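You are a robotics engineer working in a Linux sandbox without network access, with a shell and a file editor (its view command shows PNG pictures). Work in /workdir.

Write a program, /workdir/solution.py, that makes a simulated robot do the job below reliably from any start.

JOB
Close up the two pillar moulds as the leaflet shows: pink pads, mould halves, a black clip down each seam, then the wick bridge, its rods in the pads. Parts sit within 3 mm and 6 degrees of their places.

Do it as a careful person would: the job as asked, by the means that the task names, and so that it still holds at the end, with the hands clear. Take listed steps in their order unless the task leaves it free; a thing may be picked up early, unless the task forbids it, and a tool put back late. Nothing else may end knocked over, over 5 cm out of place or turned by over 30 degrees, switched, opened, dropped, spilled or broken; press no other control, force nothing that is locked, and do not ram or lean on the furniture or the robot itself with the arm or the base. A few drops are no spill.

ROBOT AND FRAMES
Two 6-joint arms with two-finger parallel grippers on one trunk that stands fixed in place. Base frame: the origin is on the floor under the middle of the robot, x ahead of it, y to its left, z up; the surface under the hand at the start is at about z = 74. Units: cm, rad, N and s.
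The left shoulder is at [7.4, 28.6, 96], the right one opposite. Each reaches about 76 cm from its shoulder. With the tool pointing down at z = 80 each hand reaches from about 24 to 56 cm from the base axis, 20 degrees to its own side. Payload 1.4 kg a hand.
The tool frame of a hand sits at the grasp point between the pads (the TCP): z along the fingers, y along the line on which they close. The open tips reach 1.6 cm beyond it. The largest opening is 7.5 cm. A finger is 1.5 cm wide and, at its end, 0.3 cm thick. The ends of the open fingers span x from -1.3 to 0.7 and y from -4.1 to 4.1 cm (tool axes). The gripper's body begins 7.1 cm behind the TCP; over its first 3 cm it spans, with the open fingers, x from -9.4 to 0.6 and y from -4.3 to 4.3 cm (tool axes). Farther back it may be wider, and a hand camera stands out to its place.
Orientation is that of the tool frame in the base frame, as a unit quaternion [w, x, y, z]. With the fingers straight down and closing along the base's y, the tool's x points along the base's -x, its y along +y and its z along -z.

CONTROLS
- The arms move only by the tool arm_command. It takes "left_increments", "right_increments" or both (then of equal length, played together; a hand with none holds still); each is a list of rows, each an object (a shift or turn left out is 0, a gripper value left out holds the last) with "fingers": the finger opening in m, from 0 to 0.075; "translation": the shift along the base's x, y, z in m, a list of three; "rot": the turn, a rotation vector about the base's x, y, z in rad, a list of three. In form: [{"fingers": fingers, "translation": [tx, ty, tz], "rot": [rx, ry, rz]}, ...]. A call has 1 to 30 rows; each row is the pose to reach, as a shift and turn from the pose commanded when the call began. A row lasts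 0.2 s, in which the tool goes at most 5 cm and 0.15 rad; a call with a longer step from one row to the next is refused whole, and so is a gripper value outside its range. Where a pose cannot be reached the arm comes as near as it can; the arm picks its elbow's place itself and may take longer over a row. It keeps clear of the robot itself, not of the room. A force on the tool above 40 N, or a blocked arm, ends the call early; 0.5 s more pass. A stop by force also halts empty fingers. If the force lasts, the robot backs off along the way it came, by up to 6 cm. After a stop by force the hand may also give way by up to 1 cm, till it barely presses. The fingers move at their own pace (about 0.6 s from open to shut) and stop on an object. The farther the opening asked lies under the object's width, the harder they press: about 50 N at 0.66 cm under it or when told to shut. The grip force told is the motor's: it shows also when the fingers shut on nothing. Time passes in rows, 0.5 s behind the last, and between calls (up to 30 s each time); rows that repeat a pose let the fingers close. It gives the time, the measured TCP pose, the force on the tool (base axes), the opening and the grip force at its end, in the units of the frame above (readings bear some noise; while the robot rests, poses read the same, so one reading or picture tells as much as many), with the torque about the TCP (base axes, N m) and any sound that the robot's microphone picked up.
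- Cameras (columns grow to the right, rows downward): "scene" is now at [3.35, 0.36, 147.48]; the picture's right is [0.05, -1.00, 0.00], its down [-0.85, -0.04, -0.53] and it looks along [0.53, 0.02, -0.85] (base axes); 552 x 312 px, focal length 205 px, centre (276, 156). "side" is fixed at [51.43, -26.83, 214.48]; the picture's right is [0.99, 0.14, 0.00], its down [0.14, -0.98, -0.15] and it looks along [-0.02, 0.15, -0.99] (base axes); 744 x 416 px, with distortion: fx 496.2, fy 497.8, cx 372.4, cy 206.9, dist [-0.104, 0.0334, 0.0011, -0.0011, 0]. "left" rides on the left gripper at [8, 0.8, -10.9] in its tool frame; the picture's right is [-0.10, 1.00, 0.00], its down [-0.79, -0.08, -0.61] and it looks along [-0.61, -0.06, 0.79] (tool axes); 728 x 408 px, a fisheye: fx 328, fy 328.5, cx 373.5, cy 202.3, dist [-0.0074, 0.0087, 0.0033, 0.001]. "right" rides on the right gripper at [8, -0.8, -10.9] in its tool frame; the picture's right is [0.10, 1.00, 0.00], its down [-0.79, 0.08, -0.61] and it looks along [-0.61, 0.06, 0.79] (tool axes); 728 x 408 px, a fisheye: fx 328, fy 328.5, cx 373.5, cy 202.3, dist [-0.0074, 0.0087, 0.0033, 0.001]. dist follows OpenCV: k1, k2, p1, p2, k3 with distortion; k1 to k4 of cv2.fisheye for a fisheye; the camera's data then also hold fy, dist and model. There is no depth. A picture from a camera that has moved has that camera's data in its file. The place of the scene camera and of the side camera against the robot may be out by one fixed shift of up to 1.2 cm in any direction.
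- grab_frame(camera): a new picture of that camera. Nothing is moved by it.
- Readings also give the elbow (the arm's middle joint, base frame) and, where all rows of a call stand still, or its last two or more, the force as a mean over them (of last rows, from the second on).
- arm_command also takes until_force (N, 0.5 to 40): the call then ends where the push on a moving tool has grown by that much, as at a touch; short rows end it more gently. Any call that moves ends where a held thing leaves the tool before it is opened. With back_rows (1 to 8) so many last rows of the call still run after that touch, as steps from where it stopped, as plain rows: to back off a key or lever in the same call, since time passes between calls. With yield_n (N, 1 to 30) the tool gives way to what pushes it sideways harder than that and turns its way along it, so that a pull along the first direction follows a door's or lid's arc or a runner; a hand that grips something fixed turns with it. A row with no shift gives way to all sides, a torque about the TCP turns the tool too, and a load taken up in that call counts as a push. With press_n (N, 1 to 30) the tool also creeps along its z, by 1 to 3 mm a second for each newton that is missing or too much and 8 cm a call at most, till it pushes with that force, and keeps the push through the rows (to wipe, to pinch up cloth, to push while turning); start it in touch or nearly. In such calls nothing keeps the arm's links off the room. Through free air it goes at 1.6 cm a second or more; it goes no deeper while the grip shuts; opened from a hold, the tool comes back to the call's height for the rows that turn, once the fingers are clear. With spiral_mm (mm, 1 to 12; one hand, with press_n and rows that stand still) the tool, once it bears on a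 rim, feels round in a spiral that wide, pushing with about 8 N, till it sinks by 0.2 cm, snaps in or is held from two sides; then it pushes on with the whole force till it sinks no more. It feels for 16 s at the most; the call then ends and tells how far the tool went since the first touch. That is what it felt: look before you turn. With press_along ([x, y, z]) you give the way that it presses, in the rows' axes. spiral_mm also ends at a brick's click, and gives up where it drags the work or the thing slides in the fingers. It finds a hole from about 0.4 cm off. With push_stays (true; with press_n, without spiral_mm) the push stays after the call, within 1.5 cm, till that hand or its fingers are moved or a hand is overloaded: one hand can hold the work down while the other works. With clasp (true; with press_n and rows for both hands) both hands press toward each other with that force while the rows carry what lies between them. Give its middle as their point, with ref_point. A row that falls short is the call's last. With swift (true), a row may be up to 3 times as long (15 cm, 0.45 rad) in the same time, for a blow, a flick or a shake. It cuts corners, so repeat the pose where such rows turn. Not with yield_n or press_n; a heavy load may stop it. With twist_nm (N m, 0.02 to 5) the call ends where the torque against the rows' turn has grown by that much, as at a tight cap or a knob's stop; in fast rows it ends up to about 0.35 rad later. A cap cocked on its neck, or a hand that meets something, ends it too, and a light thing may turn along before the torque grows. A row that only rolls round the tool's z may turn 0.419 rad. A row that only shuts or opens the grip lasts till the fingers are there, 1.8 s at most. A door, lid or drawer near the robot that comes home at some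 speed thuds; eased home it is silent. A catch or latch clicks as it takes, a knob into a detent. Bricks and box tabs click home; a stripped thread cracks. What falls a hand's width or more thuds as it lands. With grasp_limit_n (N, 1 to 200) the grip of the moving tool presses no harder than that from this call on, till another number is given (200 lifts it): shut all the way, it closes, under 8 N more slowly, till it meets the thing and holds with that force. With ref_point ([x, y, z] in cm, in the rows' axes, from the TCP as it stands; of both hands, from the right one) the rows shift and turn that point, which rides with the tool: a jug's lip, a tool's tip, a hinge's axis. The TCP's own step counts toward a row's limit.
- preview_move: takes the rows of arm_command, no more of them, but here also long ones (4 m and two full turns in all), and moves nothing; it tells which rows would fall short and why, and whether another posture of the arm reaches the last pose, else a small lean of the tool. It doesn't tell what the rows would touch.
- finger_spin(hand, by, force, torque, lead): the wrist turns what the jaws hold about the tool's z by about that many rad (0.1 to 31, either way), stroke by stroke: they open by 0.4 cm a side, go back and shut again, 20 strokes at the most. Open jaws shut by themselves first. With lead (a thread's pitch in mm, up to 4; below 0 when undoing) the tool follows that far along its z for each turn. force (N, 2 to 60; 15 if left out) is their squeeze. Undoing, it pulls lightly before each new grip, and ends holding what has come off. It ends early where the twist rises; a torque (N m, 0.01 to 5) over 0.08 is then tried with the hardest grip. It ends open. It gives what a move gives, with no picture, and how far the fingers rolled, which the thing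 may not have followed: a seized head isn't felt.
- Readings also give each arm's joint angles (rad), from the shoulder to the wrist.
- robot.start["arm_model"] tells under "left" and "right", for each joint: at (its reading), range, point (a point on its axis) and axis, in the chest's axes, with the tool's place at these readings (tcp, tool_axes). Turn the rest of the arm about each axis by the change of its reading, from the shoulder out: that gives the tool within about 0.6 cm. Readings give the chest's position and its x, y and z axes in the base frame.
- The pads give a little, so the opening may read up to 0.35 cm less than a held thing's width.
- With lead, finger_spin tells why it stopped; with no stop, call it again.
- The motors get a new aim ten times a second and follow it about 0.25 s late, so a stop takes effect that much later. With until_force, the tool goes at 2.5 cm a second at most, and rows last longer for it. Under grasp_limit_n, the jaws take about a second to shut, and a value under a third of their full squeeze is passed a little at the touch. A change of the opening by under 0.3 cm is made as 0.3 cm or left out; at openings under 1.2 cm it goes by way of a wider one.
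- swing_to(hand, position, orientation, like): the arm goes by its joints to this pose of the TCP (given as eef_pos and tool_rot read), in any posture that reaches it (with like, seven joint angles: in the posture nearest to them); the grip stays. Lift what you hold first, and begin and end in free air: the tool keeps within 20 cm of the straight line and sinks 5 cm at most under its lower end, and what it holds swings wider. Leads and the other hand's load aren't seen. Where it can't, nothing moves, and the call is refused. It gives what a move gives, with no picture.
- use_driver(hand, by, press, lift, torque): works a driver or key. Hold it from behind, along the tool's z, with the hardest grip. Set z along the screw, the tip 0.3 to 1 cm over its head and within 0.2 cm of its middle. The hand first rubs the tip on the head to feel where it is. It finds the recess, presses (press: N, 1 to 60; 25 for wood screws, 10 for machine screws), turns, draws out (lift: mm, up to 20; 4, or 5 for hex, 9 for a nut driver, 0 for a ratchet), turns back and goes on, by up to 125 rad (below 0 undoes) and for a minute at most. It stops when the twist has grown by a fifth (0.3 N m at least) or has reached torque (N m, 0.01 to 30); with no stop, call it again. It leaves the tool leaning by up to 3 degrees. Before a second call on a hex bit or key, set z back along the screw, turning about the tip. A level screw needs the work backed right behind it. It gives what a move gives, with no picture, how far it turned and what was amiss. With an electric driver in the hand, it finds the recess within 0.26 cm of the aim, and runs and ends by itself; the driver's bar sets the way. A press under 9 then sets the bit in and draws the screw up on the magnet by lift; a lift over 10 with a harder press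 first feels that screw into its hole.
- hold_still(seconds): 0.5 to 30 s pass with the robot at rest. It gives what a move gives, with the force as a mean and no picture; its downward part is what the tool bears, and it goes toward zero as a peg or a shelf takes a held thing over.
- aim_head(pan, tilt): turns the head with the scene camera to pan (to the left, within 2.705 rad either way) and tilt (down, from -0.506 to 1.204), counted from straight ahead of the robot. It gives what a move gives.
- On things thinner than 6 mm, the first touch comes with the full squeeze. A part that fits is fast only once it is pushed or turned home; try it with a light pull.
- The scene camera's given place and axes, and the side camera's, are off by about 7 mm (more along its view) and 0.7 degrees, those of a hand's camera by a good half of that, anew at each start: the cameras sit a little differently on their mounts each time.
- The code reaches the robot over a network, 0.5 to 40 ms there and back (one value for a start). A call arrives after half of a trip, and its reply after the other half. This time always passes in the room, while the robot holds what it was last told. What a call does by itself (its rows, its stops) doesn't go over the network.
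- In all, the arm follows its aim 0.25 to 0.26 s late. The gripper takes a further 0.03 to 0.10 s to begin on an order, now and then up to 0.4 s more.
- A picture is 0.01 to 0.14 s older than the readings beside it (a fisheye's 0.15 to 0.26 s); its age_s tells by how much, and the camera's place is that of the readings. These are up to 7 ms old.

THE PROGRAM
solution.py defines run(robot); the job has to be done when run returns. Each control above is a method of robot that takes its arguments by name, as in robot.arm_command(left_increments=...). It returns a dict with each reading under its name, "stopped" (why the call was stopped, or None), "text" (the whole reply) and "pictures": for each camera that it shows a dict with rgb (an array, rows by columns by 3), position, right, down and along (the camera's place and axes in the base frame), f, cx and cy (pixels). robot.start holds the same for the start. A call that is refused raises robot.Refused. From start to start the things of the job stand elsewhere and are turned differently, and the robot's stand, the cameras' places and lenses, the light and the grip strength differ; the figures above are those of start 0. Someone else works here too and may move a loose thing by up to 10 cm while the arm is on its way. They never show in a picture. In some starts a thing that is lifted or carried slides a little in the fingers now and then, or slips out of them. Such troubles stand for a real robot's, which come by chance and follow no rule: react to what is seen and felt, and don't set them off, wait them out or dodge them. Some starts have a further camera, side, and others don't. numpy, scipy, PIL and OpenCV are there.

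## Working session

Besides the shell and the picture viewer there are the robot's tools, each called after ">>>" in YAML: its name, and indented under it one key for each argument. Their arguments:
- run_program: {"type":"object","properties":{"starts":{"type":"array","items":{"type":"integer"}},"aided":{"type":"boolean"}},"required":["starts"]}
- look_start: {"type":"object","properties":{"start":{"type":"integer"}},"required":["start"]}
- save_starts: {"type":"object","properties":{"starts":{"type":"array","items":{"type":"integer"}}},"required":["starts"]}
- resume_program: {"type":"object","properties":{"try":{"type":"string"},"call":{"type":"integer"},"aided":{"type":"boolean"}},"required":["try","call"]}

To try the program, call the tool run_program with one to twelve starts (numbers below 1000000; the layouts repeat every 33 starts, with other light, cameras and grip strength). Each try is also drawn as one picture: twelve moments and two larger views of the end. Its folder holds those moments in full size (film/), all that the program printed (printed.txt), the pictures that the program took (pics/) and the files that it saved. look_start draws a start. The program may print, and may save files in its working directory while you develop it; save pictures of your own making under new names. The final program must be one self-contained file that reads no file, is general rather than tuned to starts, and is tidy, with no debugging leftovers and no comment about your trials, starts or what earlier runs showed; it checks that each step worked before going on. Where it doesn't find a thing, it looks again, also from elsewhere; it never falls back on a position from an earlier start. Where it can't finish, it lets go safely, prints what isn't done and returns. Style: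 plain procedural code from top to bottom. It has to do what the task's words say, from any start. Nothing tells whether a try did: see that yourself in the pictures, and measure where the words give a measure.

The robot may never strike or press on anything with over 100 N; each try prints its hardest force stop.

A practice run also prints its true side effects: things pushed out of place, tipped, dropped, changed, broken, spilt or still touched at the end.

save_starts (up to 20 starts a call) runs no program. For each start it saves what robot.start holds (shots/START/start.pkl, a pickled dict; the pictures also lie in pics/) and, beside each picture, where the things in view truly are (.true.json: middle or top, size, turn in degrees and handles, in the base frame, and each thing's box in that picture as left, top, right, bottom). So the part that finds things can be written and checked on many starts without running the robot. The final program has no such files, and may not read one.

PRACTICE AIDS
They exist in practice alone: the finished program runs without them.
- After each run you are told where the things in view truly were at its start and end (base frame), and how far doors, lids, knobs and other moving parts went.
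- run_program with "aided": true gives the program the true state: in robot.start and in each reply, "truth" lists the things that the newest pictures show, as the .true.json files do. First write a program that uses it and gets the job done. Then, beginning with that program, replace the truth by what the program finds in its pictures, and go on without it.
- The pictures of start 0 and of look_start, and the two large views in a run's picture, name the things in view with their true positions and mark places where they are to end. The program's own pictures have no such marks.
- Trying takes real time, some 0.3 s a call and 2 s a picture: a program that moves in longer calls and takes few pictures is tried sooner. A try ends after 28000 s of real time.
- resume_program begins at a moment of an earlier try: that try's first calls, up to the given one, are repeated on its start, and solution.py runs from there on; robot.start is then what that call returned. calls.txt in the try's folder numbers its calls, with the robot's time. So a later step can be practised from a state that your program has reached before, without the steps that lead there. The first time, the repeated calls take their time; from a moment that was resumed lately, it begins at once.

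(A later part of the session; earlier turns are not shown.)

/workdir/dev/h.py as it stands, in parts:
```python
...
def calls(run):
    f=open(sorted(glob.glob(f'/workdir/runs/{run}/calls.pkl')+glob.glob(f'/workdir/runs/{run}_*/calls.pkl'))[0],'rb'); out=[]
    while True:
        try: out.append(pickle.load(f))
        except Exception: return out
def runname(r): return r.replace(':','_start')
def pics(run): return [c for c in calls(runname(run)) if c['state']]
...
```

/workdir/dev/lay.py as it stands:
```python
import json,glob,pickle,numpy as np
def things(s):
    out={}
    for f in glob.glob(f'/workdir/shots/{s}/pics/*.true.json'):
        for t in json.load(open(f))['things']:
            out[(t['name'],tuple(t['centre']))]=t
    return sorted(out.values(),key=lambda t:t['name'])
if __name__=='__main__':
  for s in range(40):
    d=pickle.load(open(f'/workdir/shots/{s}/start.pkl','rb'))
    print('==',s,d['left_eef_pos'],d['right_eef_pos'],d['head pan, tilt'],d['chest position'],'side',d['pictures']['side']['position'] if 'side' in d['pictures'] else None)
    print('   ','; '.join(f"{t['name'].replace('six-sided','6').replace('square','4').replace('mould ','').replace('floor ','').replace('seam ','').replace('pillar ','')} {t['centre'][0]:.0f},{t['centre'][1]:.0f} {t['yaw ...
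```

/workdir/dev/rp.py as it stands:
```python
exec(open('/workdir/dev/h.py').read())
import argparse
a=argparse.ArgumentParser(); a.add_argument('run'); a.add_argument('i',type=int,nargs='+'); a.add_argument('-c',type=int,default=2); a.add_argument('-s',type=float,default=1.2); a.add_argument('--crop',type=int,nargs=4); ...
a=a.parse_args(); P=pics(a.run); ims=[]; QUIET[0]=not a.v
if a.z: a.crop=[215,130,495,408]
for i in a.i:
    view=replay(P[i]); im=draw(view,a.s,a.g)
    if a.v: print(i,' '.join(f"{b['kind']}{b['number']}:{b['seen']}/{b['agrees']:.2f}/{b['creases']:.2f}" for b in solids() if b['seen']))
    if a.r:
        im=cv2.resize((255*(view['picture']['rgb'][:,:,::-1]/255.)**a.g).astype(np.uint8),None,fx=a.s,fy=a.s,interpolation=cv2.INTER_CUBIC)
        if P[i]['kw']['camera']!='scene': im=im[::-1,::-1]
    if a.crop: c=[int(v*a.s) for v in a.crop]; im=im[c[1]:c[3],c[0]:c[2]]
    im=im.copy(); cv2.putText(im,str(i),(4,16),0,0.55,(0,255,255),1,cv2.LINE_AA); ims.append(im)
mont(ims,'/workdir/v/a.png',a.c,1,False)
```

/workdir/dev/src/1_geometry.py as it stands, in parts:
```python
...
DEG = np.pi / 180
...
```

View /workdir/start0/pics/000_scene.png

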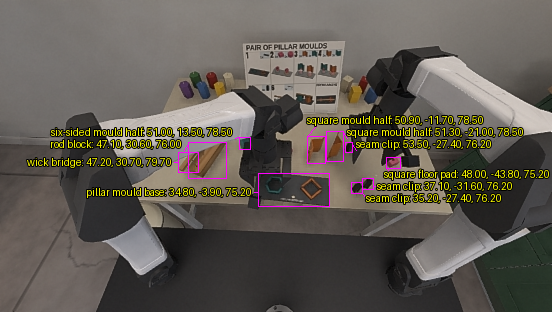

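```bash
cd /workdir && ls runs runs/009_start0 && grep -v "stripe" runs/009_start0/trace.txt | cut -c1-170 | head -120
```

```text
runs:
002_start1
004_start0
005_start0
006_start0
007_start1
007_start11
007_start3
007_start7
008_start0
008_start2
008_start9
009_start0

runs/009_start0:
calls.pkl
calls.txt
film
film.png
pics
printed.txt
solution.py
trace.txt
[4 p0 t7] search base 0.69 [34.9 -4.4 74. ]
[4 p0 t7] search loaded block 0.92 [47.2 30.9 74. ]
[4 p0 t7] search pad6 0.87 [51.1 -1.8 74. ]
[4 p0 t7] search pad4 0.86 [ 48.4 -44.8  74. ]
[4 p0 t7] search half6 0.92 [50.1 14.1 74. ]
[4 p0 t7] search half6 0.74 [70.  24.2 74. ]
[4 p0 t7] search half4 0.79 [ 52.2 -20.2  74. ]
[4 p0 t7] search half4 0.71 [ 50.1 -13.5  74. ]
[4 p0 t7] search unread clip 0.74 [ 35.3 -28.2  74. ]
[4 p0 t7] search unread clip 0.74 [ 37.1 -32.6  74. ]
[4 p0 t7] search unread clip 0.62 [ 53.8 -28.2  74. ]
[4 p0 t7] search unread clip 0.61 [ 62.8 -34.2  74. ]
[4 p0 t7] JOB pad6
[4 p0 t7] plan pad6 11 right tilt 16 extra 0 cost 2.54 direct 2.54 pick 0.28 seat 1.91 None
[8 p2 t20]   miss [0.  0.  2.3] [-1.  -1.8 -0.6] [-0.   0.4 -0.4]
[10 p3 t22]   miss [0. 0. 0.] [-1.1 -2.1 -6. ] [-0.4  0.5  0. ]
[12 p4 t25]   miss [0. 0. 0.] [1.3 0.7 1.5] [ 0.3 -0.5  0.2]
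[13 p4 t26] closed 4.22
[19 p7 t34] nearby pad6 11 57 0.5 59 0.51 [0.11 0.01]
[19 p7 t34]   miss [0. 0. 2.] [ 2.2 -1.   1. ] [-0.1 -0.  -0.5]
[21 p8 t37] nearby pad6 11 56 0.44 54 0.47 [0.32 0.1 ]
[21 p8 t37]   miss [0.  0.  0.9] [-0.6 -1.5 -0.1] [-0.   0.2 -0.2]
[23 p9 t40] nearby pad6 11 54 0.5 57 0.6 [0.25 0.09]
[23 p9 t40]   miss [0.  0.  0.9] [ 0.6 -0.1 -0.1] [-0.1 -0.1 -0. ]
[25 p10 t42] pressed 0 [-0.4 -0.4 -0.1] [-0.5 -0.3 -0.1] [-0.4 -0.2  3.2]
[29 p11 t47] nearby pad6 11 61 0.09 47 0.12 [1.25 0.52]
[29 p11 t47] seated pad6 [-4.4  2.2  8.4  0.3  1.5 -0. ]
[29 p11 t47] JOB pad4
[29 p11 t47] plan pad4 12 right tilt 0 extra 0 cost 2.09 direct 2.09 pick 0.18 seat 1.91 None
[33 p13 t55]   miss [0.  0.  2.3] [ 0.2 -0.2  2.2] [ 0.2 -0.5 -0.1]
[35 p14 t57] nearby base 9 32 0.47 9 0.99 [0.27 0.02]
[35 p14 t57]   miss [0. 0. 0.] [ 0.3 -0.3  0.8] [ 0.2 -0.1  0.2]
[36 p14 t59] closed 3.81
[40 p16 t65] nearby pad6 11 26 0.12 19 0.2 [0.6  0.32]
[42 p17 t68] nearby pad6 11 29 0.33 15 0.7 [1.45 0.15]
[42 p17 t68] nearby pad4 12 52 0.41 53 0.48 [0.3  0.07]
[42 p17 t68]   miss [0. 0. 2.] [3.1 1.3 2.8] [ 0.6 -0.4 -0.3]
[44 p18 t71] nearby pad6 11 30 0.34 26 0.48 [0.45 0.13]
[44 p18 t71] nearby pad4 12 48 0.45 49 0.43 [0.11 0.1 ]
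[44 p18 t71]   miss [0. 0. 2.] [ 0.6 -0.  -0.5] [ 0.4 -0.1  0.2]
[46 p19 t74] nearby pad6 11 27 0.17 22 0.49 [0.76 0.19]
[46 p19 t74]   miss [0.  0.  0.9] [-1.  -0.6  0.3] [-0.6  0.1 -0.1]
[48 p20 t76] nearby pad6 11 27 0.3 2 0.49 [1.75 0.38]
[48 p20 t76] nearby pad4 12 52 0.46 53 0.44 [0.02 0.01]
[48 p20 t76]   miss [0.  0.  0.9] [-0.1  0.   1.2] [ 0.2  0.  -0.1]
[50 p21 t79] nearby pad6 11 25 0.31 23 0.32 [0.3  0.17]
[50 p21 t79] nearby pad4 12 23 0.39 61 0.14 [0.58 0.04]
[50 p21 t79] pressed 0 [ 0.2 -0.  -1.5] [-0.1 -0.1 -0.1] [-0.8  0.1  3.8]
[54 p22 t84] nearby pad6 11 34 0.17 27 0.56 [1.37 0.22]
[54 p22 t84] seated pad4 [ 0.1 -0.4  1.7 -0.3 -0.4 -0.5]
[54 p22 t84] JOB half6
[54 p22 t84] plan half6 15 left tilt 8 extra 0.007500000000000014 cost 0.02 direct 0.02 pick 0.0 seat 0.02 None
[59 p24 t95]   miss [0.  0.  2.3] [-1.7  0.9 -1.1] [0.2 0.3 0.2]
[61 p25 t97]   miss [0. 0. 0.] [-1.1  0.6  0.2] [0. 0. 0.]
[62 p25 t99] closed 0.37
[68 p28 t107] nearby pad6 11 50 0.42 42 0.78 [0.61 0.09]
[68 p28 t107] nearby pad4 12 22 0.36 23 0.43 [0.22 0.02]
[68 p28 t107]   miss [ 0.7 -0.   2.6] [-0.   0.   2.1] [ 0.1  0.1 -0.4]
[70 p29 t110]   miss [ 0.2 -0.   1.1] [-0.7  0.7 -0.8] [ 0.4 -0.2 -0.3]
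[73 p30 t114] pressed 0 [-0.2 -0.  -0.5] [ 0.2  0.3 -0.9] [1.1 0.2 1. ]
[77 p31 t118] nearby pad4 12 32 0.5 32 0.55 [0.18 0.03]
[77 p31 t118] seated half6 [0.1 0.  0.4 0.2 0.1 1. ]
[77 p31 t118] JOB half4
[77 p31 t118] plan half4 14 right tilt 4 extra 0.0 cost 0.0 direct 0.0 pick 0.0 seat 0.0 None
[80 p32 t127] nearby unread clip 17 56 0.45 56 0.75 [0.24 0.28]
[82 p33 t130]   miss [0.  0.  2.3] [ 1.7 -2.9  2.3] [ 0.3 -0.2 -0.4]
[84 p34 t132]   miss [0.  0.  2.3] [ 0.4 -1.   1. ] [-0.  -0.2 -0. ]
[86 p35 t135]   miss [0. 0. 0.] [ 0.2  0.2 -0.2] [ 0. -0.  0.]
[87 p35 t136] closed 0.2
[91 p37 t142] nearby pad4 12 35 0.32 58 0.14 [0.15 0.05]
[93 p38 t145]   miss [ 0.7 -0.   2.6] [2.4 2.  5.3] [ 1.1 -0.3  0.1]
[95 p39 t147]   miss [ 0.7 -0.   2.6] [ 0.8 -0.3 -0.8] [ 0.1  0.  -0.3]
[97 p40 t150] nearby pad4 12 47 0.2 46 0.19 [0.45 0.05]
[97 p40 t150]   miss [ 0.2 -0.   1.1] [-1.7 -1.  -1.9] [-0.5  0.2 -0.1]
[99 p41 t152] nearby pad4 12 34 0.36 37 0.33 [0.26 0.03]
[99 p41 t152]   miss [ 0.2 -0.   1.1] [-0.4  1.  -0.8] [ 0.2 -0.1  0.2]
[102 p42 t156] nearby pad4 12 38 0.31 43 0.12 [0.42 0.17]
[102 p42 t156] pressed 0 [-0.2  0.7 -0.8] [-0.2  0.3  0.3] [ 0.9 -0.6  1.2]
[106 p43 t161] nearby pad4 12 52 0.14 32 0.31 [1.28 0.12]
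[106 p43 t161] seated half4 [ 0.5  0.1  0.7 -0.1 -0.3 -0.3]
[106 p43 t161] JOB half6
[106 p43 t161] plan half6 13 left tilt 48 extra 0.36750000000000066 cost 2.98 direct 4.69 pick 0.0 seat 0.02 [49. 17.]
[111 p45 t173]   miss [0.  0.  2.3] [-3.9  2.1 -3.8] [ 0.2 -0.1  1. ]
[113 p46 t176]   miss [0.  0.  2.3] [ 1.9 -0.3  5. ] [-0.1  0.7  0.1]
[115 p47 t178]   miss [0. 0. 0.] [-0.8 -0.2 -4.1] [ 0.1  0.7 -0.1]
[117 p48 t180]   miss [0. 0. 0.] [ 0.2 -0.3 -0.8] [ 0.3  0.1 -0.1]
[118 p48 t182] closed 0.2
[124 p51 t190]   miss [0.  0.  0.6] [-2.3  3.5 -1.5] [ 0.2 -0.  -0.3]
[126 p52 t192]   miss [0.  0.  0.6] [ 0.3 -0.3 -0. ] [-0.2  0.   0.1]
[131 p53 t198] plan half6 13 left tilt 8 extra 0.007500000000000014 cost 0.02 direct 0.02 pick 0.0 seat 0.02 None
[135 p55 t204]   miss [0.  0.  2.3] [-2.  -3.   0.6] [ 0.8 -0.2 -0.9]
[137 p56 t207]   miss [0.  0.  2.3] [-0.1  0.3 -0.8] [ 0.2 -0.3 -0.2]
[139 p57 t209]   miss [0. 0. 0.] [-0.7  0.4 -1.1] [0.1 0.4 0.1]
[140 p57 t211] closed 0.31
[147 p60 t222]   miss [-0.7  0.1  2.6] [-1.6 -1.   1.5] [-0.   0.5  0.7]
[149 p61 t225]   miss [-0.1  0.   1.2] [-0.1  0.6 -0.2] [-0.1 -0.1  0.2]
[152 p62 t228] pressed 0 [0.5 0.7 0.2] [-0.1  0.1 -0.5] [ 0.8 -1.5  3.5]
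[156 p63 t233] seated half6 [ 0.1  0.1 -0.   0.2 -0.1  1.1]
[156 p63 t233] JOB half4
[156 p63 t233] plan half4 16 right tilt 8 extra 0.0 cost 0.2 direct 0.2 pick 0.0 seat 0.2 None
[159 p64 t242] nearby base 9 153 0.48 135 0.6 [0.09 0.02]
[161 p65 t245] nearby base 9 147 0.44 147 0.47 [0.08 0.  ]
[161 p65 t245]   miss [0.  0.  2.3] [ 0.2 -4.1 -0.4] [-0.  -0.3 -1.1]
[163 p66 t248] nearby base 9 113 0.26 113 0.26 [0.07 0.  ]
[163 p66 t248]   miss [0.  0.  2.3] [ 0.9 -0.9  4.6] [ 0.3 -0.4 -0.1]
[165 p67 t250] nearby base 9 103 0.2 103 0.24 [0.06 0.  ]
[165 p67 t250]   miss [0. 0. 0.] [ 0.   1.  -1.3] [-0.1  0.1  0.2]
[166 p67 t252] closed 0.2
[168 p68 t254] nearby base 9 140 0.41 142 0.44 [0.17 0.01]
[172 p70 t261]   miss [-0.7  0.1  2.6] [1.3 3.  3.3] [0.8 0.5 0. ]
[174 p71 t264]   miss [-0.7  0.1  2.6] [-1.  -0.6 -1.3] [-0.3  0.1  0.1]
[176 p72 t266]   miss [-0.1  0.   1.2] [ 0.3 -1.   0.9] [-0.  -0.4 -0. ]
[178 p73 t268]   miss [-0.1  0.   1.2] [-0.5  0.1 -1. ] [-0.1  0.2  0.2]
[181 p74 t272] pressed 0 [ 2.1  2.3 -8.3] [ 0.3 -0.5 -0.2] [-1.8 -0.5  8.1]
[184 p75 t278] pressed 0.4 [ 0.3 -1.8 -0.4] [-0.5  0.3  0.2] [-1.7 -1.2 10.3]
[188 p76 t283] seated half4 [-0.8 -0.1  0.7  0.2 -0.1  0. ]
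[188 p76 t283] JOB clip
[190 p77 t286] plan clip 20 right tilt 0 extra 0 cost 2.59 direct inf pick 0.0 seat 1.02 [ 47. -20.]
[194 p79 t294]   miss [0.  0.  2.3] [ 0.6 -0.7  1.9] [ 0.9 -0.2  0.1]
[196 p80 t297]   miss [0. 0. 0.] [-0.7  0.4 -0.1] [ 0.1 -0.1 -0.3]
```

```bash
cd /workdir && export OMP_NUM_THREADS=1 && python dev/rp.py 009 8 10 11 21 -z -s 2.6 -c 2 -v 2>&1 | tail -12
```

```text
nearby pad6 11 56 0.44 54 0.47 [0.32 0.1 ]
8 fingers7:74/0.72/0.36 base9:220/0.60/0.77 loaded block10:76/0.93/0.45 pad611:56/0.44/0.55 half613:117/0.86/0.80 half615:98/0.98/0.84
10 fingers7:68/0.72/0.34 base9:233/0.71/0.77 loaded block10:72/0.92/0.00 pad611:33/0.56/0.76 half613:125/0.84/0.80 half615:96/0.98/0.81
nearby pad6 11 61 0.09 47 0.12 [1.25 0.52]
11 fingers7:84/0.75/0.40 base9:239/0.70/0.77 loaded block10:66/0.94/0.74 pad611:61/0.09/0.24 half613:120/0.87/0.84 half615:100/0.99/0.82
nearby pad6 11 25 0.31 23 0.32 [0.3  0.17]
nearby pad4 12 23 0.39 61 0.14 [0.58 0.04]
21 fingers7:66/0.46/0.19 base9:277/0.72/0.77 pad611:25/0.31/0.70 pad412:23/0.39/0.50 half414:34/0.98/0.28 unread clip20:15/1.00/0.00
```

View /workdir/v/a.png

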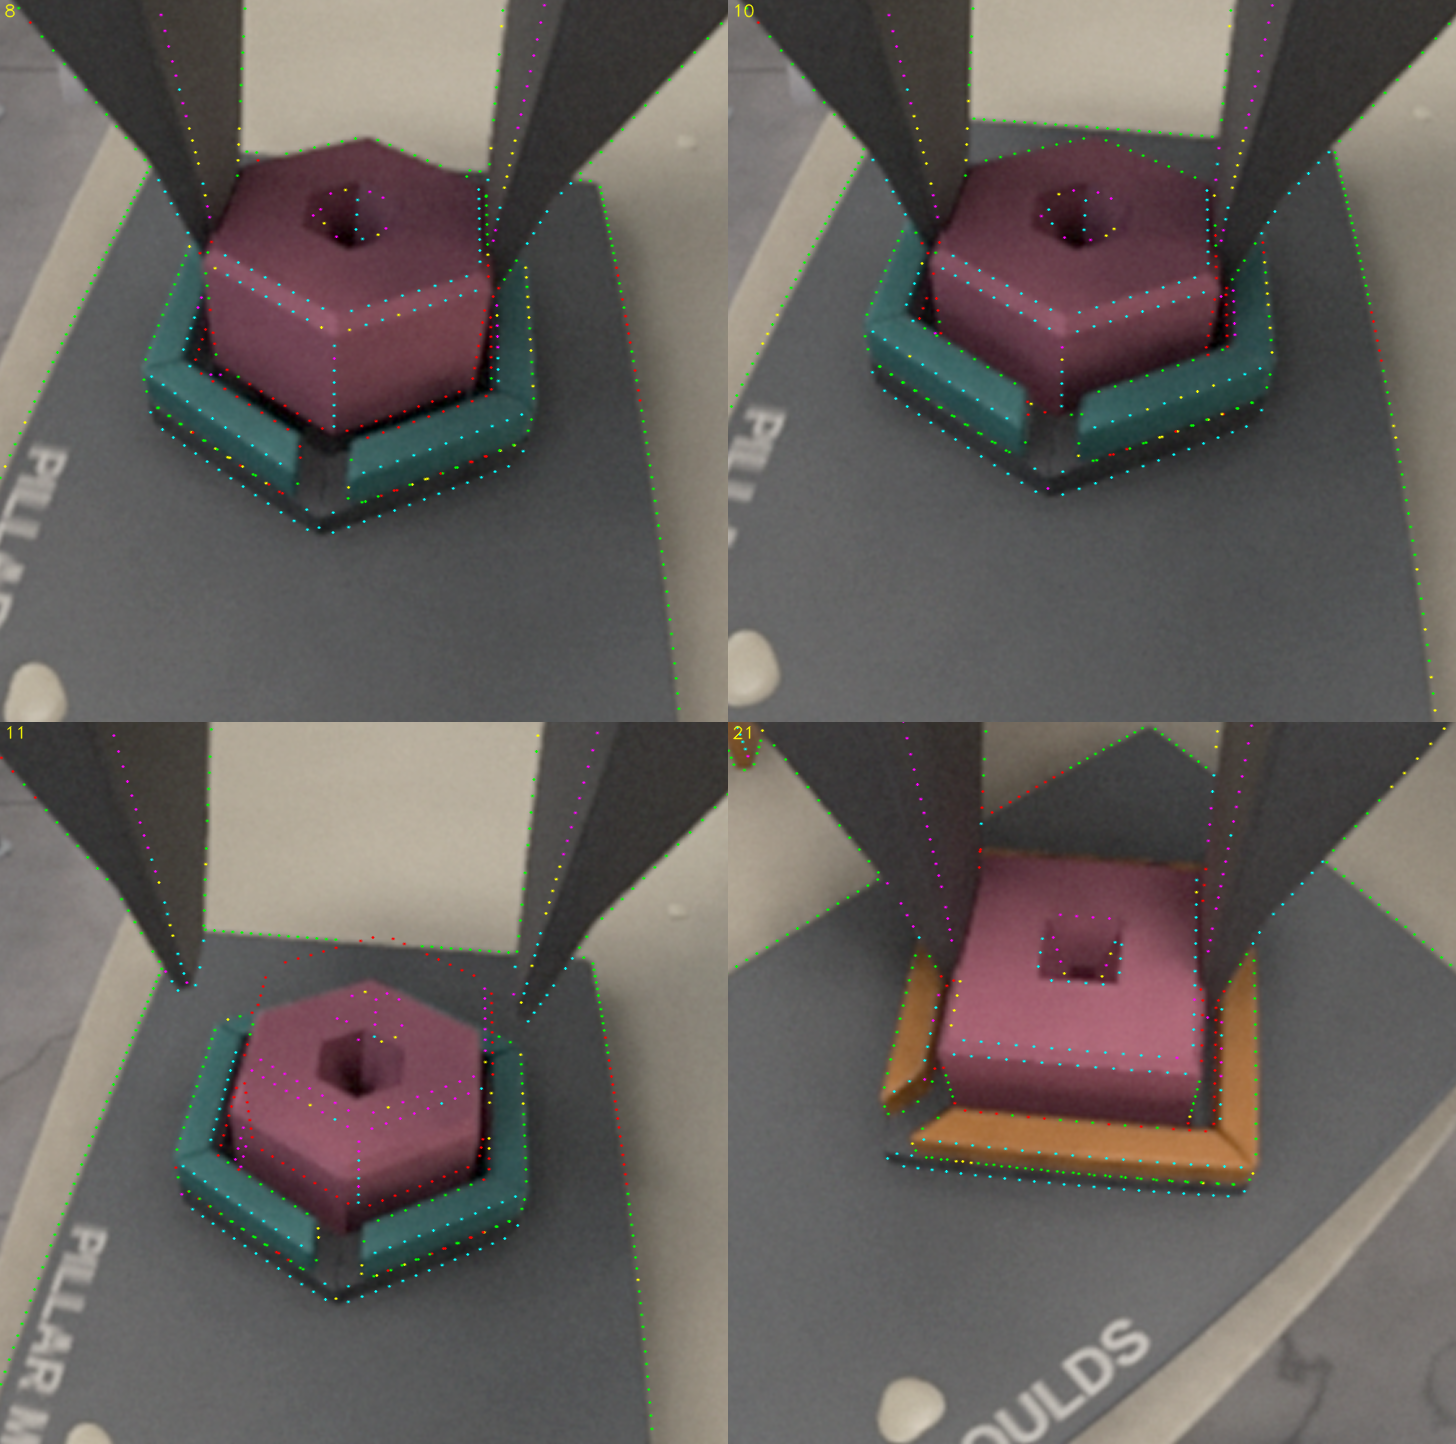

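```bash
cd /workdir && export OMP_NUM_THREADS=1 && cat > dev/cl.py <<'EOF'
exec(open('/workdir/dev/h.py').read())
C=calls(runname(sys.argv[1]))
for c in C[int(sys.argv[2])-1:int(sys.argv[3])]:
    r=c['reply']
    if c['name']=='arm_command':
        h='left' if 'left_increments' in c['kw'] else 'right'; rows=c['kw'][h+'_increments']
        print(c['n'],h[0],len(rows),np.round(np.array(rows[-1]['translation'])*100,2),np.round(np.array(rows[-1]['rot'])/DEG,1),rows[-1].get('fingers'),'->',r[h+'_eef_pos'],r[h+'_wrist_force'],r[h+'_gripper_width'],r['stopped'])
    else:
        t=''
        if len(sys.argv)>4: t=[(x['centre'],x['yaw'],x['tilt']) for x in r.get('truth',[]) if sys.argv[4] in x['name']]
        print(c['n'],c['name'],c['kw'],t)
EOF
python dev/cl.py 009 22 30; python - <<'EOF'
exec(open('/workdir/dev/h.py').read())
P=pics('009'); print(P[11]['reply']['truth'][:2])
EOF
```

```text
22 r 8 [-0.05 -0.14 -0.01] [-0.   0.2 -0.2] None -> [34.74, 4.21, 79.59] [-1.3, -0.7, 0.7] 4.22 None
23 grab_frame {'camera': 'right'} 
24 r 7 [ 0.05 -0.01 -1.36] [-0.1 -0.1 -0. ] None -> [34.84, 4.33, 78.68] [-0.4, -0.2, 3.2] 4.22 None
25 grab_frame {'camera': 'right'} 
26 r 3 [0.01 0.16 0.63] [ 0.2 -0.2  0. ] None -> [34.81, 4.31, 78.74] [0.5, -0.2, -0.2] 4.22 None
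27 r 3 [0. 0. 0.] [0. 0. 0.] 0.054000000000000006 -> [34.98, 4.68, 79.55] [-1.1, -2.8, 2.4] 5.41 None
28 r 7 [0.  0.  3.5] [0. 0. 0.] None -> [34.75, 4.18, 81.71] [1.3, 2.6, -2.6] 5.41 None
29 grab_frame {'camera': 'right'} 
30 r 20 [ 15.14 -47.11   0.78] [-14.2   9.  -59.2] 0.059000000000000004 -> [50.18, -42.63, 83.41] [-1.6, 0.7, 1.3] 5.92 None
[{'name': 'pillar mould base', 'centre': [34.8, -3.9, 75.2], 'size': [27.0, 11.0, 2.4], 'yaw': -94.0, 'tilt': 0, 'foot_top_z': [74.0, 76.4]}, {'name': 'six-sided floor pad', 'centre': [35.3, 2.8, 76.2], 'size': [5.0, 4.3, 2.5], 'yaw': 26.0, 'tilt': 0, 'foot_top_z': [75.0, 77.5]}]
```

```bash
cd /workdir && export OMP_NUM_THREADS=1 && for r in "50 53" "73 76" "102 105" "127 130" "152 155" "184 187"; do python dev/cl.py 009 $r; echo; done
```

```text
50 grab_frame {'camera': 'right'} 
51 r 3 [0.06 0.04 0.58] [-0.3 -0.3  0.1] None -> [34.42, -10.03, 78.17] [-0.3, 0.6, 1.3] 3.81 None
52 r 3 [0. 0. 0.] [0. 0. 0.] 0.05 -> [34.42, -10.04, 78.16] [0.0, 0.3, 1.2] 5.03 None
53 r 7 [0.  0.  3.5] [0. 0. 0.] None -> [34.25, -10.18, 81.31] [0.0, 0.7, -0.4] 5.03 None

73 grab_frame {'camera': 'left'} 
74 l 3 [0.15 0.09 0.21] [-0.2 -0.3  0.4] None -> [36.45, 1.64, 84.48] [6.2, -4.8, 1.2] 0.31 None
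75 l 3 [0. 0. 0.] [0. 0. 0.] 0.014000000000000002 -> [36.27, 1.65, 84.33] [-0.6, -0.7, -0.3] 1.39 None
76 l 7 [0.  0.  3.5] [0. 0. 0.] None -> [36.2, 1.73, 87.53] [0.4, 0.1, -0.9] 1.39 None

102 grab_frame {'camera': 'right'} 
103 r 3 [0.11 0.02 0.37] [ 0.  -0.3 -0.2] None -> [35.62, -8.14, 85.14] [1.3, 0.5, 0.3] 0.2 None
104 r 3 [0. 0. 0.] [0. 0. 0.] 0.014000000000000002 -> [35.61, -8.12, 85.13] [0.8, 0.2, 0.6] 1.39 None
105 r 7 [0.  0.  3.5] [0. 0. 0.] None -> [35.49, -8.26, 88.23] [-0.2, -0.3, -0.6] 1.39 None

127 l 6 [ 0.   0.  -0.9] [0. 0. 0.] None -> [49.06, 14.05, 82.2] [0.1, -1.0, 1.3] 0.2 None
128 l 3 [ 0.13 -0.09  0.36] [-0.1 -0.2 -0.2] None -> [49.06, 14.04, 82.2] [0.0, 0.0, 0.0] 0.2 None
129 l 3 [0. 0. 0.] [0. 0. 0.] 0.014000000000000002 -> [49.1, 14.05, 82.24] [0.7, -0.4, -0.4] 1.39 None
130 l 7 [0.  0.  3.5] [0. 0. 0.] None -> [48.89, 14.17, 85.21] [-1.0, 1.7, -0.5] 1.39 None

152 grab_frame {'camera': 'left'} 
153 l 3 [-0.17 -0.08  0.57] [-0.3  0.1 -0. ] None -> [33.12, 4.16, 84.59] [2.9, -0.5, 0.6] 0.24 None
154 l 3 [0. 0. 0.] [0. 0. 0.] 0.014000000000000002 -> [33.12, 4.17, 84.6] [0.2, -0.7, 0.4] 1.36 None
155 l 7 [0.  0.  3.5] [0. 0. 0.] None -> [33.03, 4.31, 87.67] [0.2, 1.3, -1.2] 1.36 None

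184 grab_frame {'camera': 'right'} 
185 r 4 [-0.45 -0.14  1.54] [0.1 0.4 0.5] None -> [32.56, -10.93, 85.24] [0.0, 0.6, 1.5] 0.2 None
186 r 3 [0. 0. 0.] [0. 0. 0.] 0.014000000000000002 -> [32.57, -10.96, 85.24] [0.8, -0.7, -0.5] 1.39 None
187 r 7 [0.  0.  3.5] [0. 0. 0.] None -> [32.42, -11.04, 88.33] [-0.3, -0.9, -0.1] 1.39 None
```

```bash
cd /workdir && export OMP_NUM_THREADS=1 && python - <<'EOF'
exec(open('/workdir/dev/h.py').read())
C=calls('009')
for c in C[23:28]:
    if c['name']=='arm_command': print(c['reply']['right_joint angles'],c['reply']['right_tool_rot'],c['reply']['clock'])
print(C[26]['reply']['text'])
# all stationary calls: movement
prev={}
for c in C:
    if c['name']=='arm_command':
        h='left' if 'left_increments' in c['kw'] else 'right'; rows=c['kw'][h+'_increments']; p=np.array(c['reply'][h+'_eef_pos'])
        if np.abs(rows[-1]['translation']).max()<1e-6 and h in prev: print(c['n'],rows[-1].get('fingers'),p-prev[h],end=' | ')
        prev[h]=p
EOF
```

```text
[0.88, 0.726, 0.0, 1.618, 0.503, 1.443, -0.604] [0.136, -0.675, 0.721, 0.083] 42.4
[0.881, 0.726, 0.0, 1.616, 0.506, 1.443, -0.604] [0.136, -0.675, 0.721, 0.083] 43.8
[0.881, 0.709, 0.0, 1.616, 0.503, 1.442, -0.602] [0.146, -0.673, 0.72, 0.085] 45.1
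[0.88, 0.674, 0.0, 1.574, 0.609, 1.44, -0.604] [0.132, -0.673, 0.723, 0.083] 47.0
clock: 45.1
left_eef_pos: [21.99, 46.55, 101.21]
left_tool_rot: [0.134, -0.386, 0.911, 0.059]
left_wrist_force: [0.6, 0.6, 1.1]
left_mean force: [0.85, -0.08, 0.26]
left_torque: [0.0, 0.08, 0.04]
left_gripper_width: 7.51
left_grip_force: 0.1
left_joint angles: [-0.798, -0.253, 0.0, 1.908, 1.194, 1.578, 0.002]
left_elbow: [2.8, 26.7, 121.6]
right_eef_pos: [34.98, 4.68, 79.55]
right_tool_rot: [0.146, -0.673, 0.72, 0.085]
right_wrist_force: [-1.1, -2.8, 2.4]
right_mean force: [-0.63, -0.48, 1.42]
right_torque: [0.0, 0.01, -0.01]
right_gripper_width: 5.41
right_grip_force: 0.0
right_joint angles: [0.881, 0.709, 0.0, 1.616, 0.503, 1.442, -0.602]
right_elbow: [18.18, -15.2, 116.08]
right joints allow a turn about the tool's z of: [2.793, -1.396]
chest position: [0.0, -0.01, 95.99]
chest axes: [[1.0, 0.0, 0.0], [0.0, 1.0, 0.0], [0.0, 0.0, 1.0]]
head pan, tilt: [0.002, 1.002]
13 0.0 [ 0.12  0.01 -0.02] | 27 0.054000000000000006 [0.17 0.37 0.81] | 36 0.0 [ 0.04 -0.03 -0.02] | 52 0.05 [ 0.   -0.01 -0.01] | 62 0.0 [0.05 0.06 0.01] | 75 0.014000000000000002 [-0.18  0.01 -0.15] | 87 0.0 [-0.02 -0.07 -0.03] | 104 0.014000000000000002 [-0.01  0.02 -0.01] | 118 0.0 [ 0.03  0.   -0.11] | 129 0.014000000000000002 [0.04 0.01 0.04] | 140 0.0 [-0.1   0.01 -0.19] | 154 0.014000000000000002 [0.   0.01 0.01] | 166 0.0 [-0.01  0.    0.  ] | 186 0.014000000000000002 [ 0.01 -0.03  0.  ] | 197 0.0 [-0.04  0.   -0.05] | 207 0.0305 [ 0.    0.01 -0.01] | 216 0.0 [-0.04 -0.04 -0.13] | 230 0.0305 [-0.02  0.02  0.  ] | 239 0.0 [-0.07 -0.02 -0.1 ] | 257 0.0305 [-0.01  0.01 -0.01] | 270 0.0 [-0.04  0.01 -0.05] | 284 0.0305 [-0.01  0.01  0.01] | 295 0.0 [-0.14 -0.02 -0.19] | 304 0.0305 [-0.04  0.06 -0.08] | 315 0.0 [ 0.04  0.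   -0.09] | 332 None [0. 0. 0.] | 348 None [0.01 0.   0.  ] | 360 None [0. 0. 0.] | 370 None [ 0.01 -0.01  0.01] | 
```

```bash
cd /workdir && grep -v "stripe\|nearby" runs/009_start0/trace.txt | cut -c1-150 | grep -A200 "JOB clip" | grep "pressed\|seated\|plan\|4.5\|4.6" | head -50
```

```text
[190 p77 t286] plan clip 20 right tilt 0 extra 0 cost 2.59 direct inf pick 0.0 seat 1.02 [ 47. -20.]
[209 p84 t317] plan clip 20 right tilt 4 extra 0 cost 1.03 direct 1.03 pick 0.0 seat 1.03 None
[222 p90 t336]   miss [0.  0.  4.5] [ 1.2 -3.8 -4.1] [-0.4  0.3 -0.8]
[224 p91 t339]   miss [0.  0.  4.5] [ 0.4 -1.2  0.6] [-0.   0.2 -0.1]
[226 p92 t341]   miss [0.  0.  4.5] [0.5 0.  0.6] [ 0.3  0.4 -0. ]
[228 p93 t345] pressed 0 [-0.5  0.7 -1.7] [0.  0.3 0.5] [0.7 1.5 4. ]
[232 p94 t350] seated clip [-1.   1.4  0.7 -0.3  1.7 -0.1]
[232 p94 t350] plan clip 19 right tilt 4 extra 0 cost 1.06 direct 1.06 pick 0.0 seat 1.06 None
[245 p100 t368]   miss [0.  0.  4.5] [-1.  -3.1  0.4] [ 0.5  0.8 -0.3]
[247 p101 t371]   miss [0.  0.  4.5] [1.9 0.3 2.9] [ 0.2 -0.2 -0.1]
[249 p102 t374]   miss [0.  0.  4.5] [-1.1 -1.8 -4.1] [-0.1  0.3  0.2]
[251 p103 t377]   miss [0.  0.  4.5] [0.5 1.1 0.4] [ 0.3 -0.1 -0.2]
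[253 p104 t379]   miss [0.  0.  4.5] [-0.2  0.   0.9] [-0.   0.1  0.1]
[255 p105 t384] pressed 0 [-1.1 -2.  -0.1] [-0.9 -0.3 -0.2] [-0.7  0.1  1.2]
[259 p106 t389] seated clip [-2.1  1.3  0.1 -0.6  1.   0.1]
[261 p107 t393] plan clip 18 right tilt 12 extra 0 cost 1.64 direct 1.64 pick 0.0 seat 1.0 None
[270 p111 t406] closed 1.84
[276 p114 t415]   miss [-0.  -0.   4.5] [-0.  -2.1  1.9] [0.7 0.9 0. ]
[278 p115 t418]   miss [-0.  -0.   4.5] [ 0.3 -0.8 -0.9] [ 0.1 -0.   0.2]
[280 p116 t420]   miss [-0.  -0.   4.5] [ 0.1 -0.6  0.1] [-0.2 -0.1 -0.3]
[282 p117 t424] pressed 0 [-1.  -1.5 -1.7] [-0.8  0.5 -0.2] [0.5 0.6 0.7]
[286 p118 t429] seated clip [ 1.2  0.2  2.2 -0.2 -1.5  1. ]
[286 p118 t429] plan clip 17 right tilt 24 extra 0 cost 2.85 direct 3.97 pick 0.0 seat 1.06 [ 53. -29.]
[295 p122 t446] closed 1.94
[306 p126 t459] plan clip 17 right tilt 4 extra 0 cost 1.06 direct 1.06 pick 0.0 seat 1.06 None
[310 p128 t466]   miss [0.  0.  2.3] [-0.8 -0.2  2.7] [ 0.2 -0.6  0.9]
[322 p133 t484]   miss [0.  0.  4.5] [-0.5 -0.5  0.3] [ 0.   0.4 -1.2]
[324 p134 t486]   miss [0.  0.  4.5] [-0.6 -1.9 -2.2] [-0.3  0.4 -0.2]
[326 p135 t489]   miss [0.  0.  4.5] [1.1 0.6 0.4] [ 0.4 -0.3 -0.4]
[328 p136 t491]   miss [0.  0.  4.5] [0.2 0.4 1.9] [-0.2 -0.1  0.2]
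[330 p137 t495] pressed 0 [-1.  1. -3.] [-0.3 -0.   0.5] [-0.8  0.1  5. ]
[333 p138 t501] pressed 0.4 [-1.2  1.3 -3.1] [0.4 0.5 0.2] [-1.8 -0.6  8.6]
[336 p139 t506]   miss [0.  0.  4.5] [-0.1 -2.9  0.3] [ 0.2 -0.  -0.1]
[338 p140 t508]   miss [0.  0.  4.5] [ 1.2 -0.4  0. ] [-0.  -0.2  0.1]
[340 p141 t510]   miss [0.  0.  4.5] [-0.2 -1.  -0.9] [-0.3  0.1  0.1]
[342 p142 t513]   miss [0.  0.  4.5] [-0.5  1.1  1.1] [ 0.   0.1 -0.1]
[344 p143 t515]   miss [0.  0.  4.5] [-0.4  0.2 -1.2] [ 0.1 -0.  -0.1]
[346 p144 t520] pressed 0 [-0.9  0.8 -3.1] [ 0.1  0.1 -0. ] [ 0.  -0.2  6.4]
[349 p145 t526] pressed 0.4 [-1.2  0.9 -3. ] [-0.2  0.8  0.5] [-1.   0.4  9.7]
[352 p146 t530]   miss [0.  0.  4.5] [-0.5 -2.2 -0.1] [ 0.4 -0.2  0.1]
[354 p147 t532]   miss [0.  0.  4.5] [ 1.2 -0.2  1.5] [ 0.  -0.3 -0.1]
[356 p148 t535]   miss [0.  0.  4.5] [-0.5 -0.6 -0.2] [-0.3  0.1 -0.2]
[358 p149 t539] pressed 0 [-0.8  0.6 -3. ] [-0.2  0.2 -0. ] [-0.4 -0.5  4.5]
[361 p150 t545] pressed 0.4 [-1.1  1.2 -3. ] [0.6 1.1 0.5] [-0.6 -0.1  8.7]
[364 p151 t549]   miss [0.  0.  4.5] [ 0.8 -2.4  0.3] [-0.1 -0.7 -0.1]
[366 p152 t552]   miss [0.  0.  4.5] [ 0.4 -0.2  0.9] [ 0.1  0.1 -0.2]
[368 p153 t556] pressed 0 [-1.1  1.1 -2.9] [ 0.  -0.   0.2] [0.6 0.2 5.1]
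[371 p154 t562] pressed 0.4 [-1.2  1.1 -2.9] [0.1 0.5 0.5] [-0.8 -0.2  9.4]
```

```bash
cd /workdir && export OMP_NUM_THREADS=1 && python dev/rp.py 009 136 137 104 106 -z -s 2.6 -c 2 -v 2>&1 | tail -12
```

```text
136 fingers4:52/0.66/0.33 fingers7:61/0.62/0.43 base9:293/0.75/0.79 half613:37/0.95/0.74 half414:43/0.85/0.76 half416:43/0.62/0.66 clip17:36/0.79/0.17 clip18:2/0.00/0.00 clip19:21/0.66/0.29 clip20:15/0.65/0.53
137 fingers4:52/0.66/0.33 fingers7:70/0.51/0.27 base9:236/0.70/0.71 half613:5/0.97/0.25 half414:29/0.91/0.70 half416:26/0.71/0.48 clip17:28/0.83/0.34 clip19:18/0.53/0.37 clip20:3/0.00/0.00
nearby pad4 12 26 0.0 36 0.0 [1.83 0.27]
nearby clip 19 27 0.38 20 0.34 [0.89 0.04]
104 fingers4:52/0.66/0.33 fingers7:68/0.67/0.46 base9:222/0.71/0.41 loaded block10:130/0.93/0.78 pad412:26/0.00/0.21 half613:13/0.99/0.64 half414:50/0.94/0.58 half615:10/0.98/0.65 half416:30/0.59/0.62 clip19:27/0.38/0.26
nearby pad4 12 25 0.0 27 0.0 [2.04 0.36]
nearby half4 16 26 0.27 24 0.28 [0.42 0.03]
nearby clip 19 25 0.37 9 0.51 [1.23 0.07]
106 fingers4:52/0.66/0.33 fingers7:56/0.71/0.35 base9:206/0.71/0.42 loaded block10:66/0.94/0.29 pad412:25/0.00/0.06 half613:43/0.97/0.72 half414:41/0.91/0.53 half615:12/0.99/0.66 half416:26/0.27/0.43 clip19:25/0.37/0.28 clip20:36/0.79/0.51
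```

View /workdir/v/a.png

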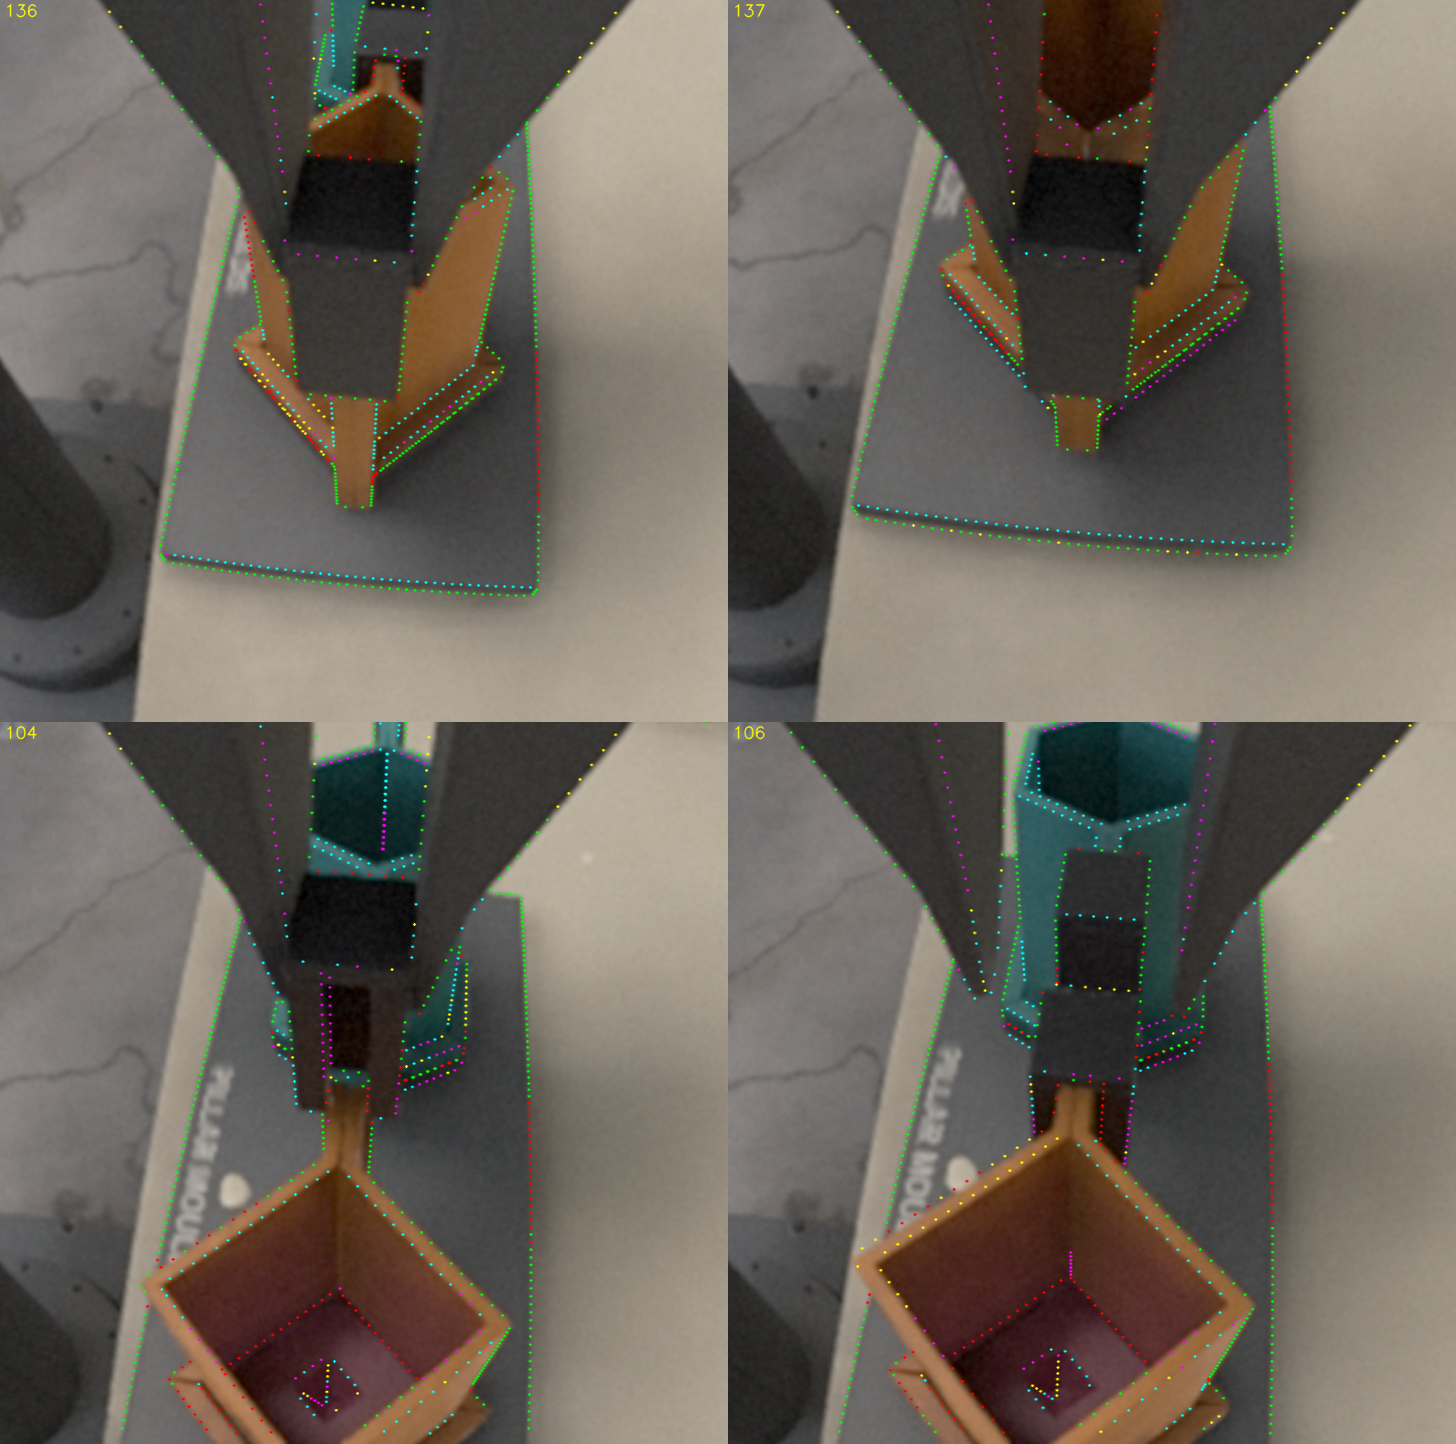

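```bash
cd /workdir && export OMP_NUM_THREADS=1 && python dev/rp.py 009 128 129 130 136 111 94 --crop 305 160 405 300 -s 4.5 -c 3 -r -g 0.5 2>&1 | tail -12
```

```text
(no output)
```

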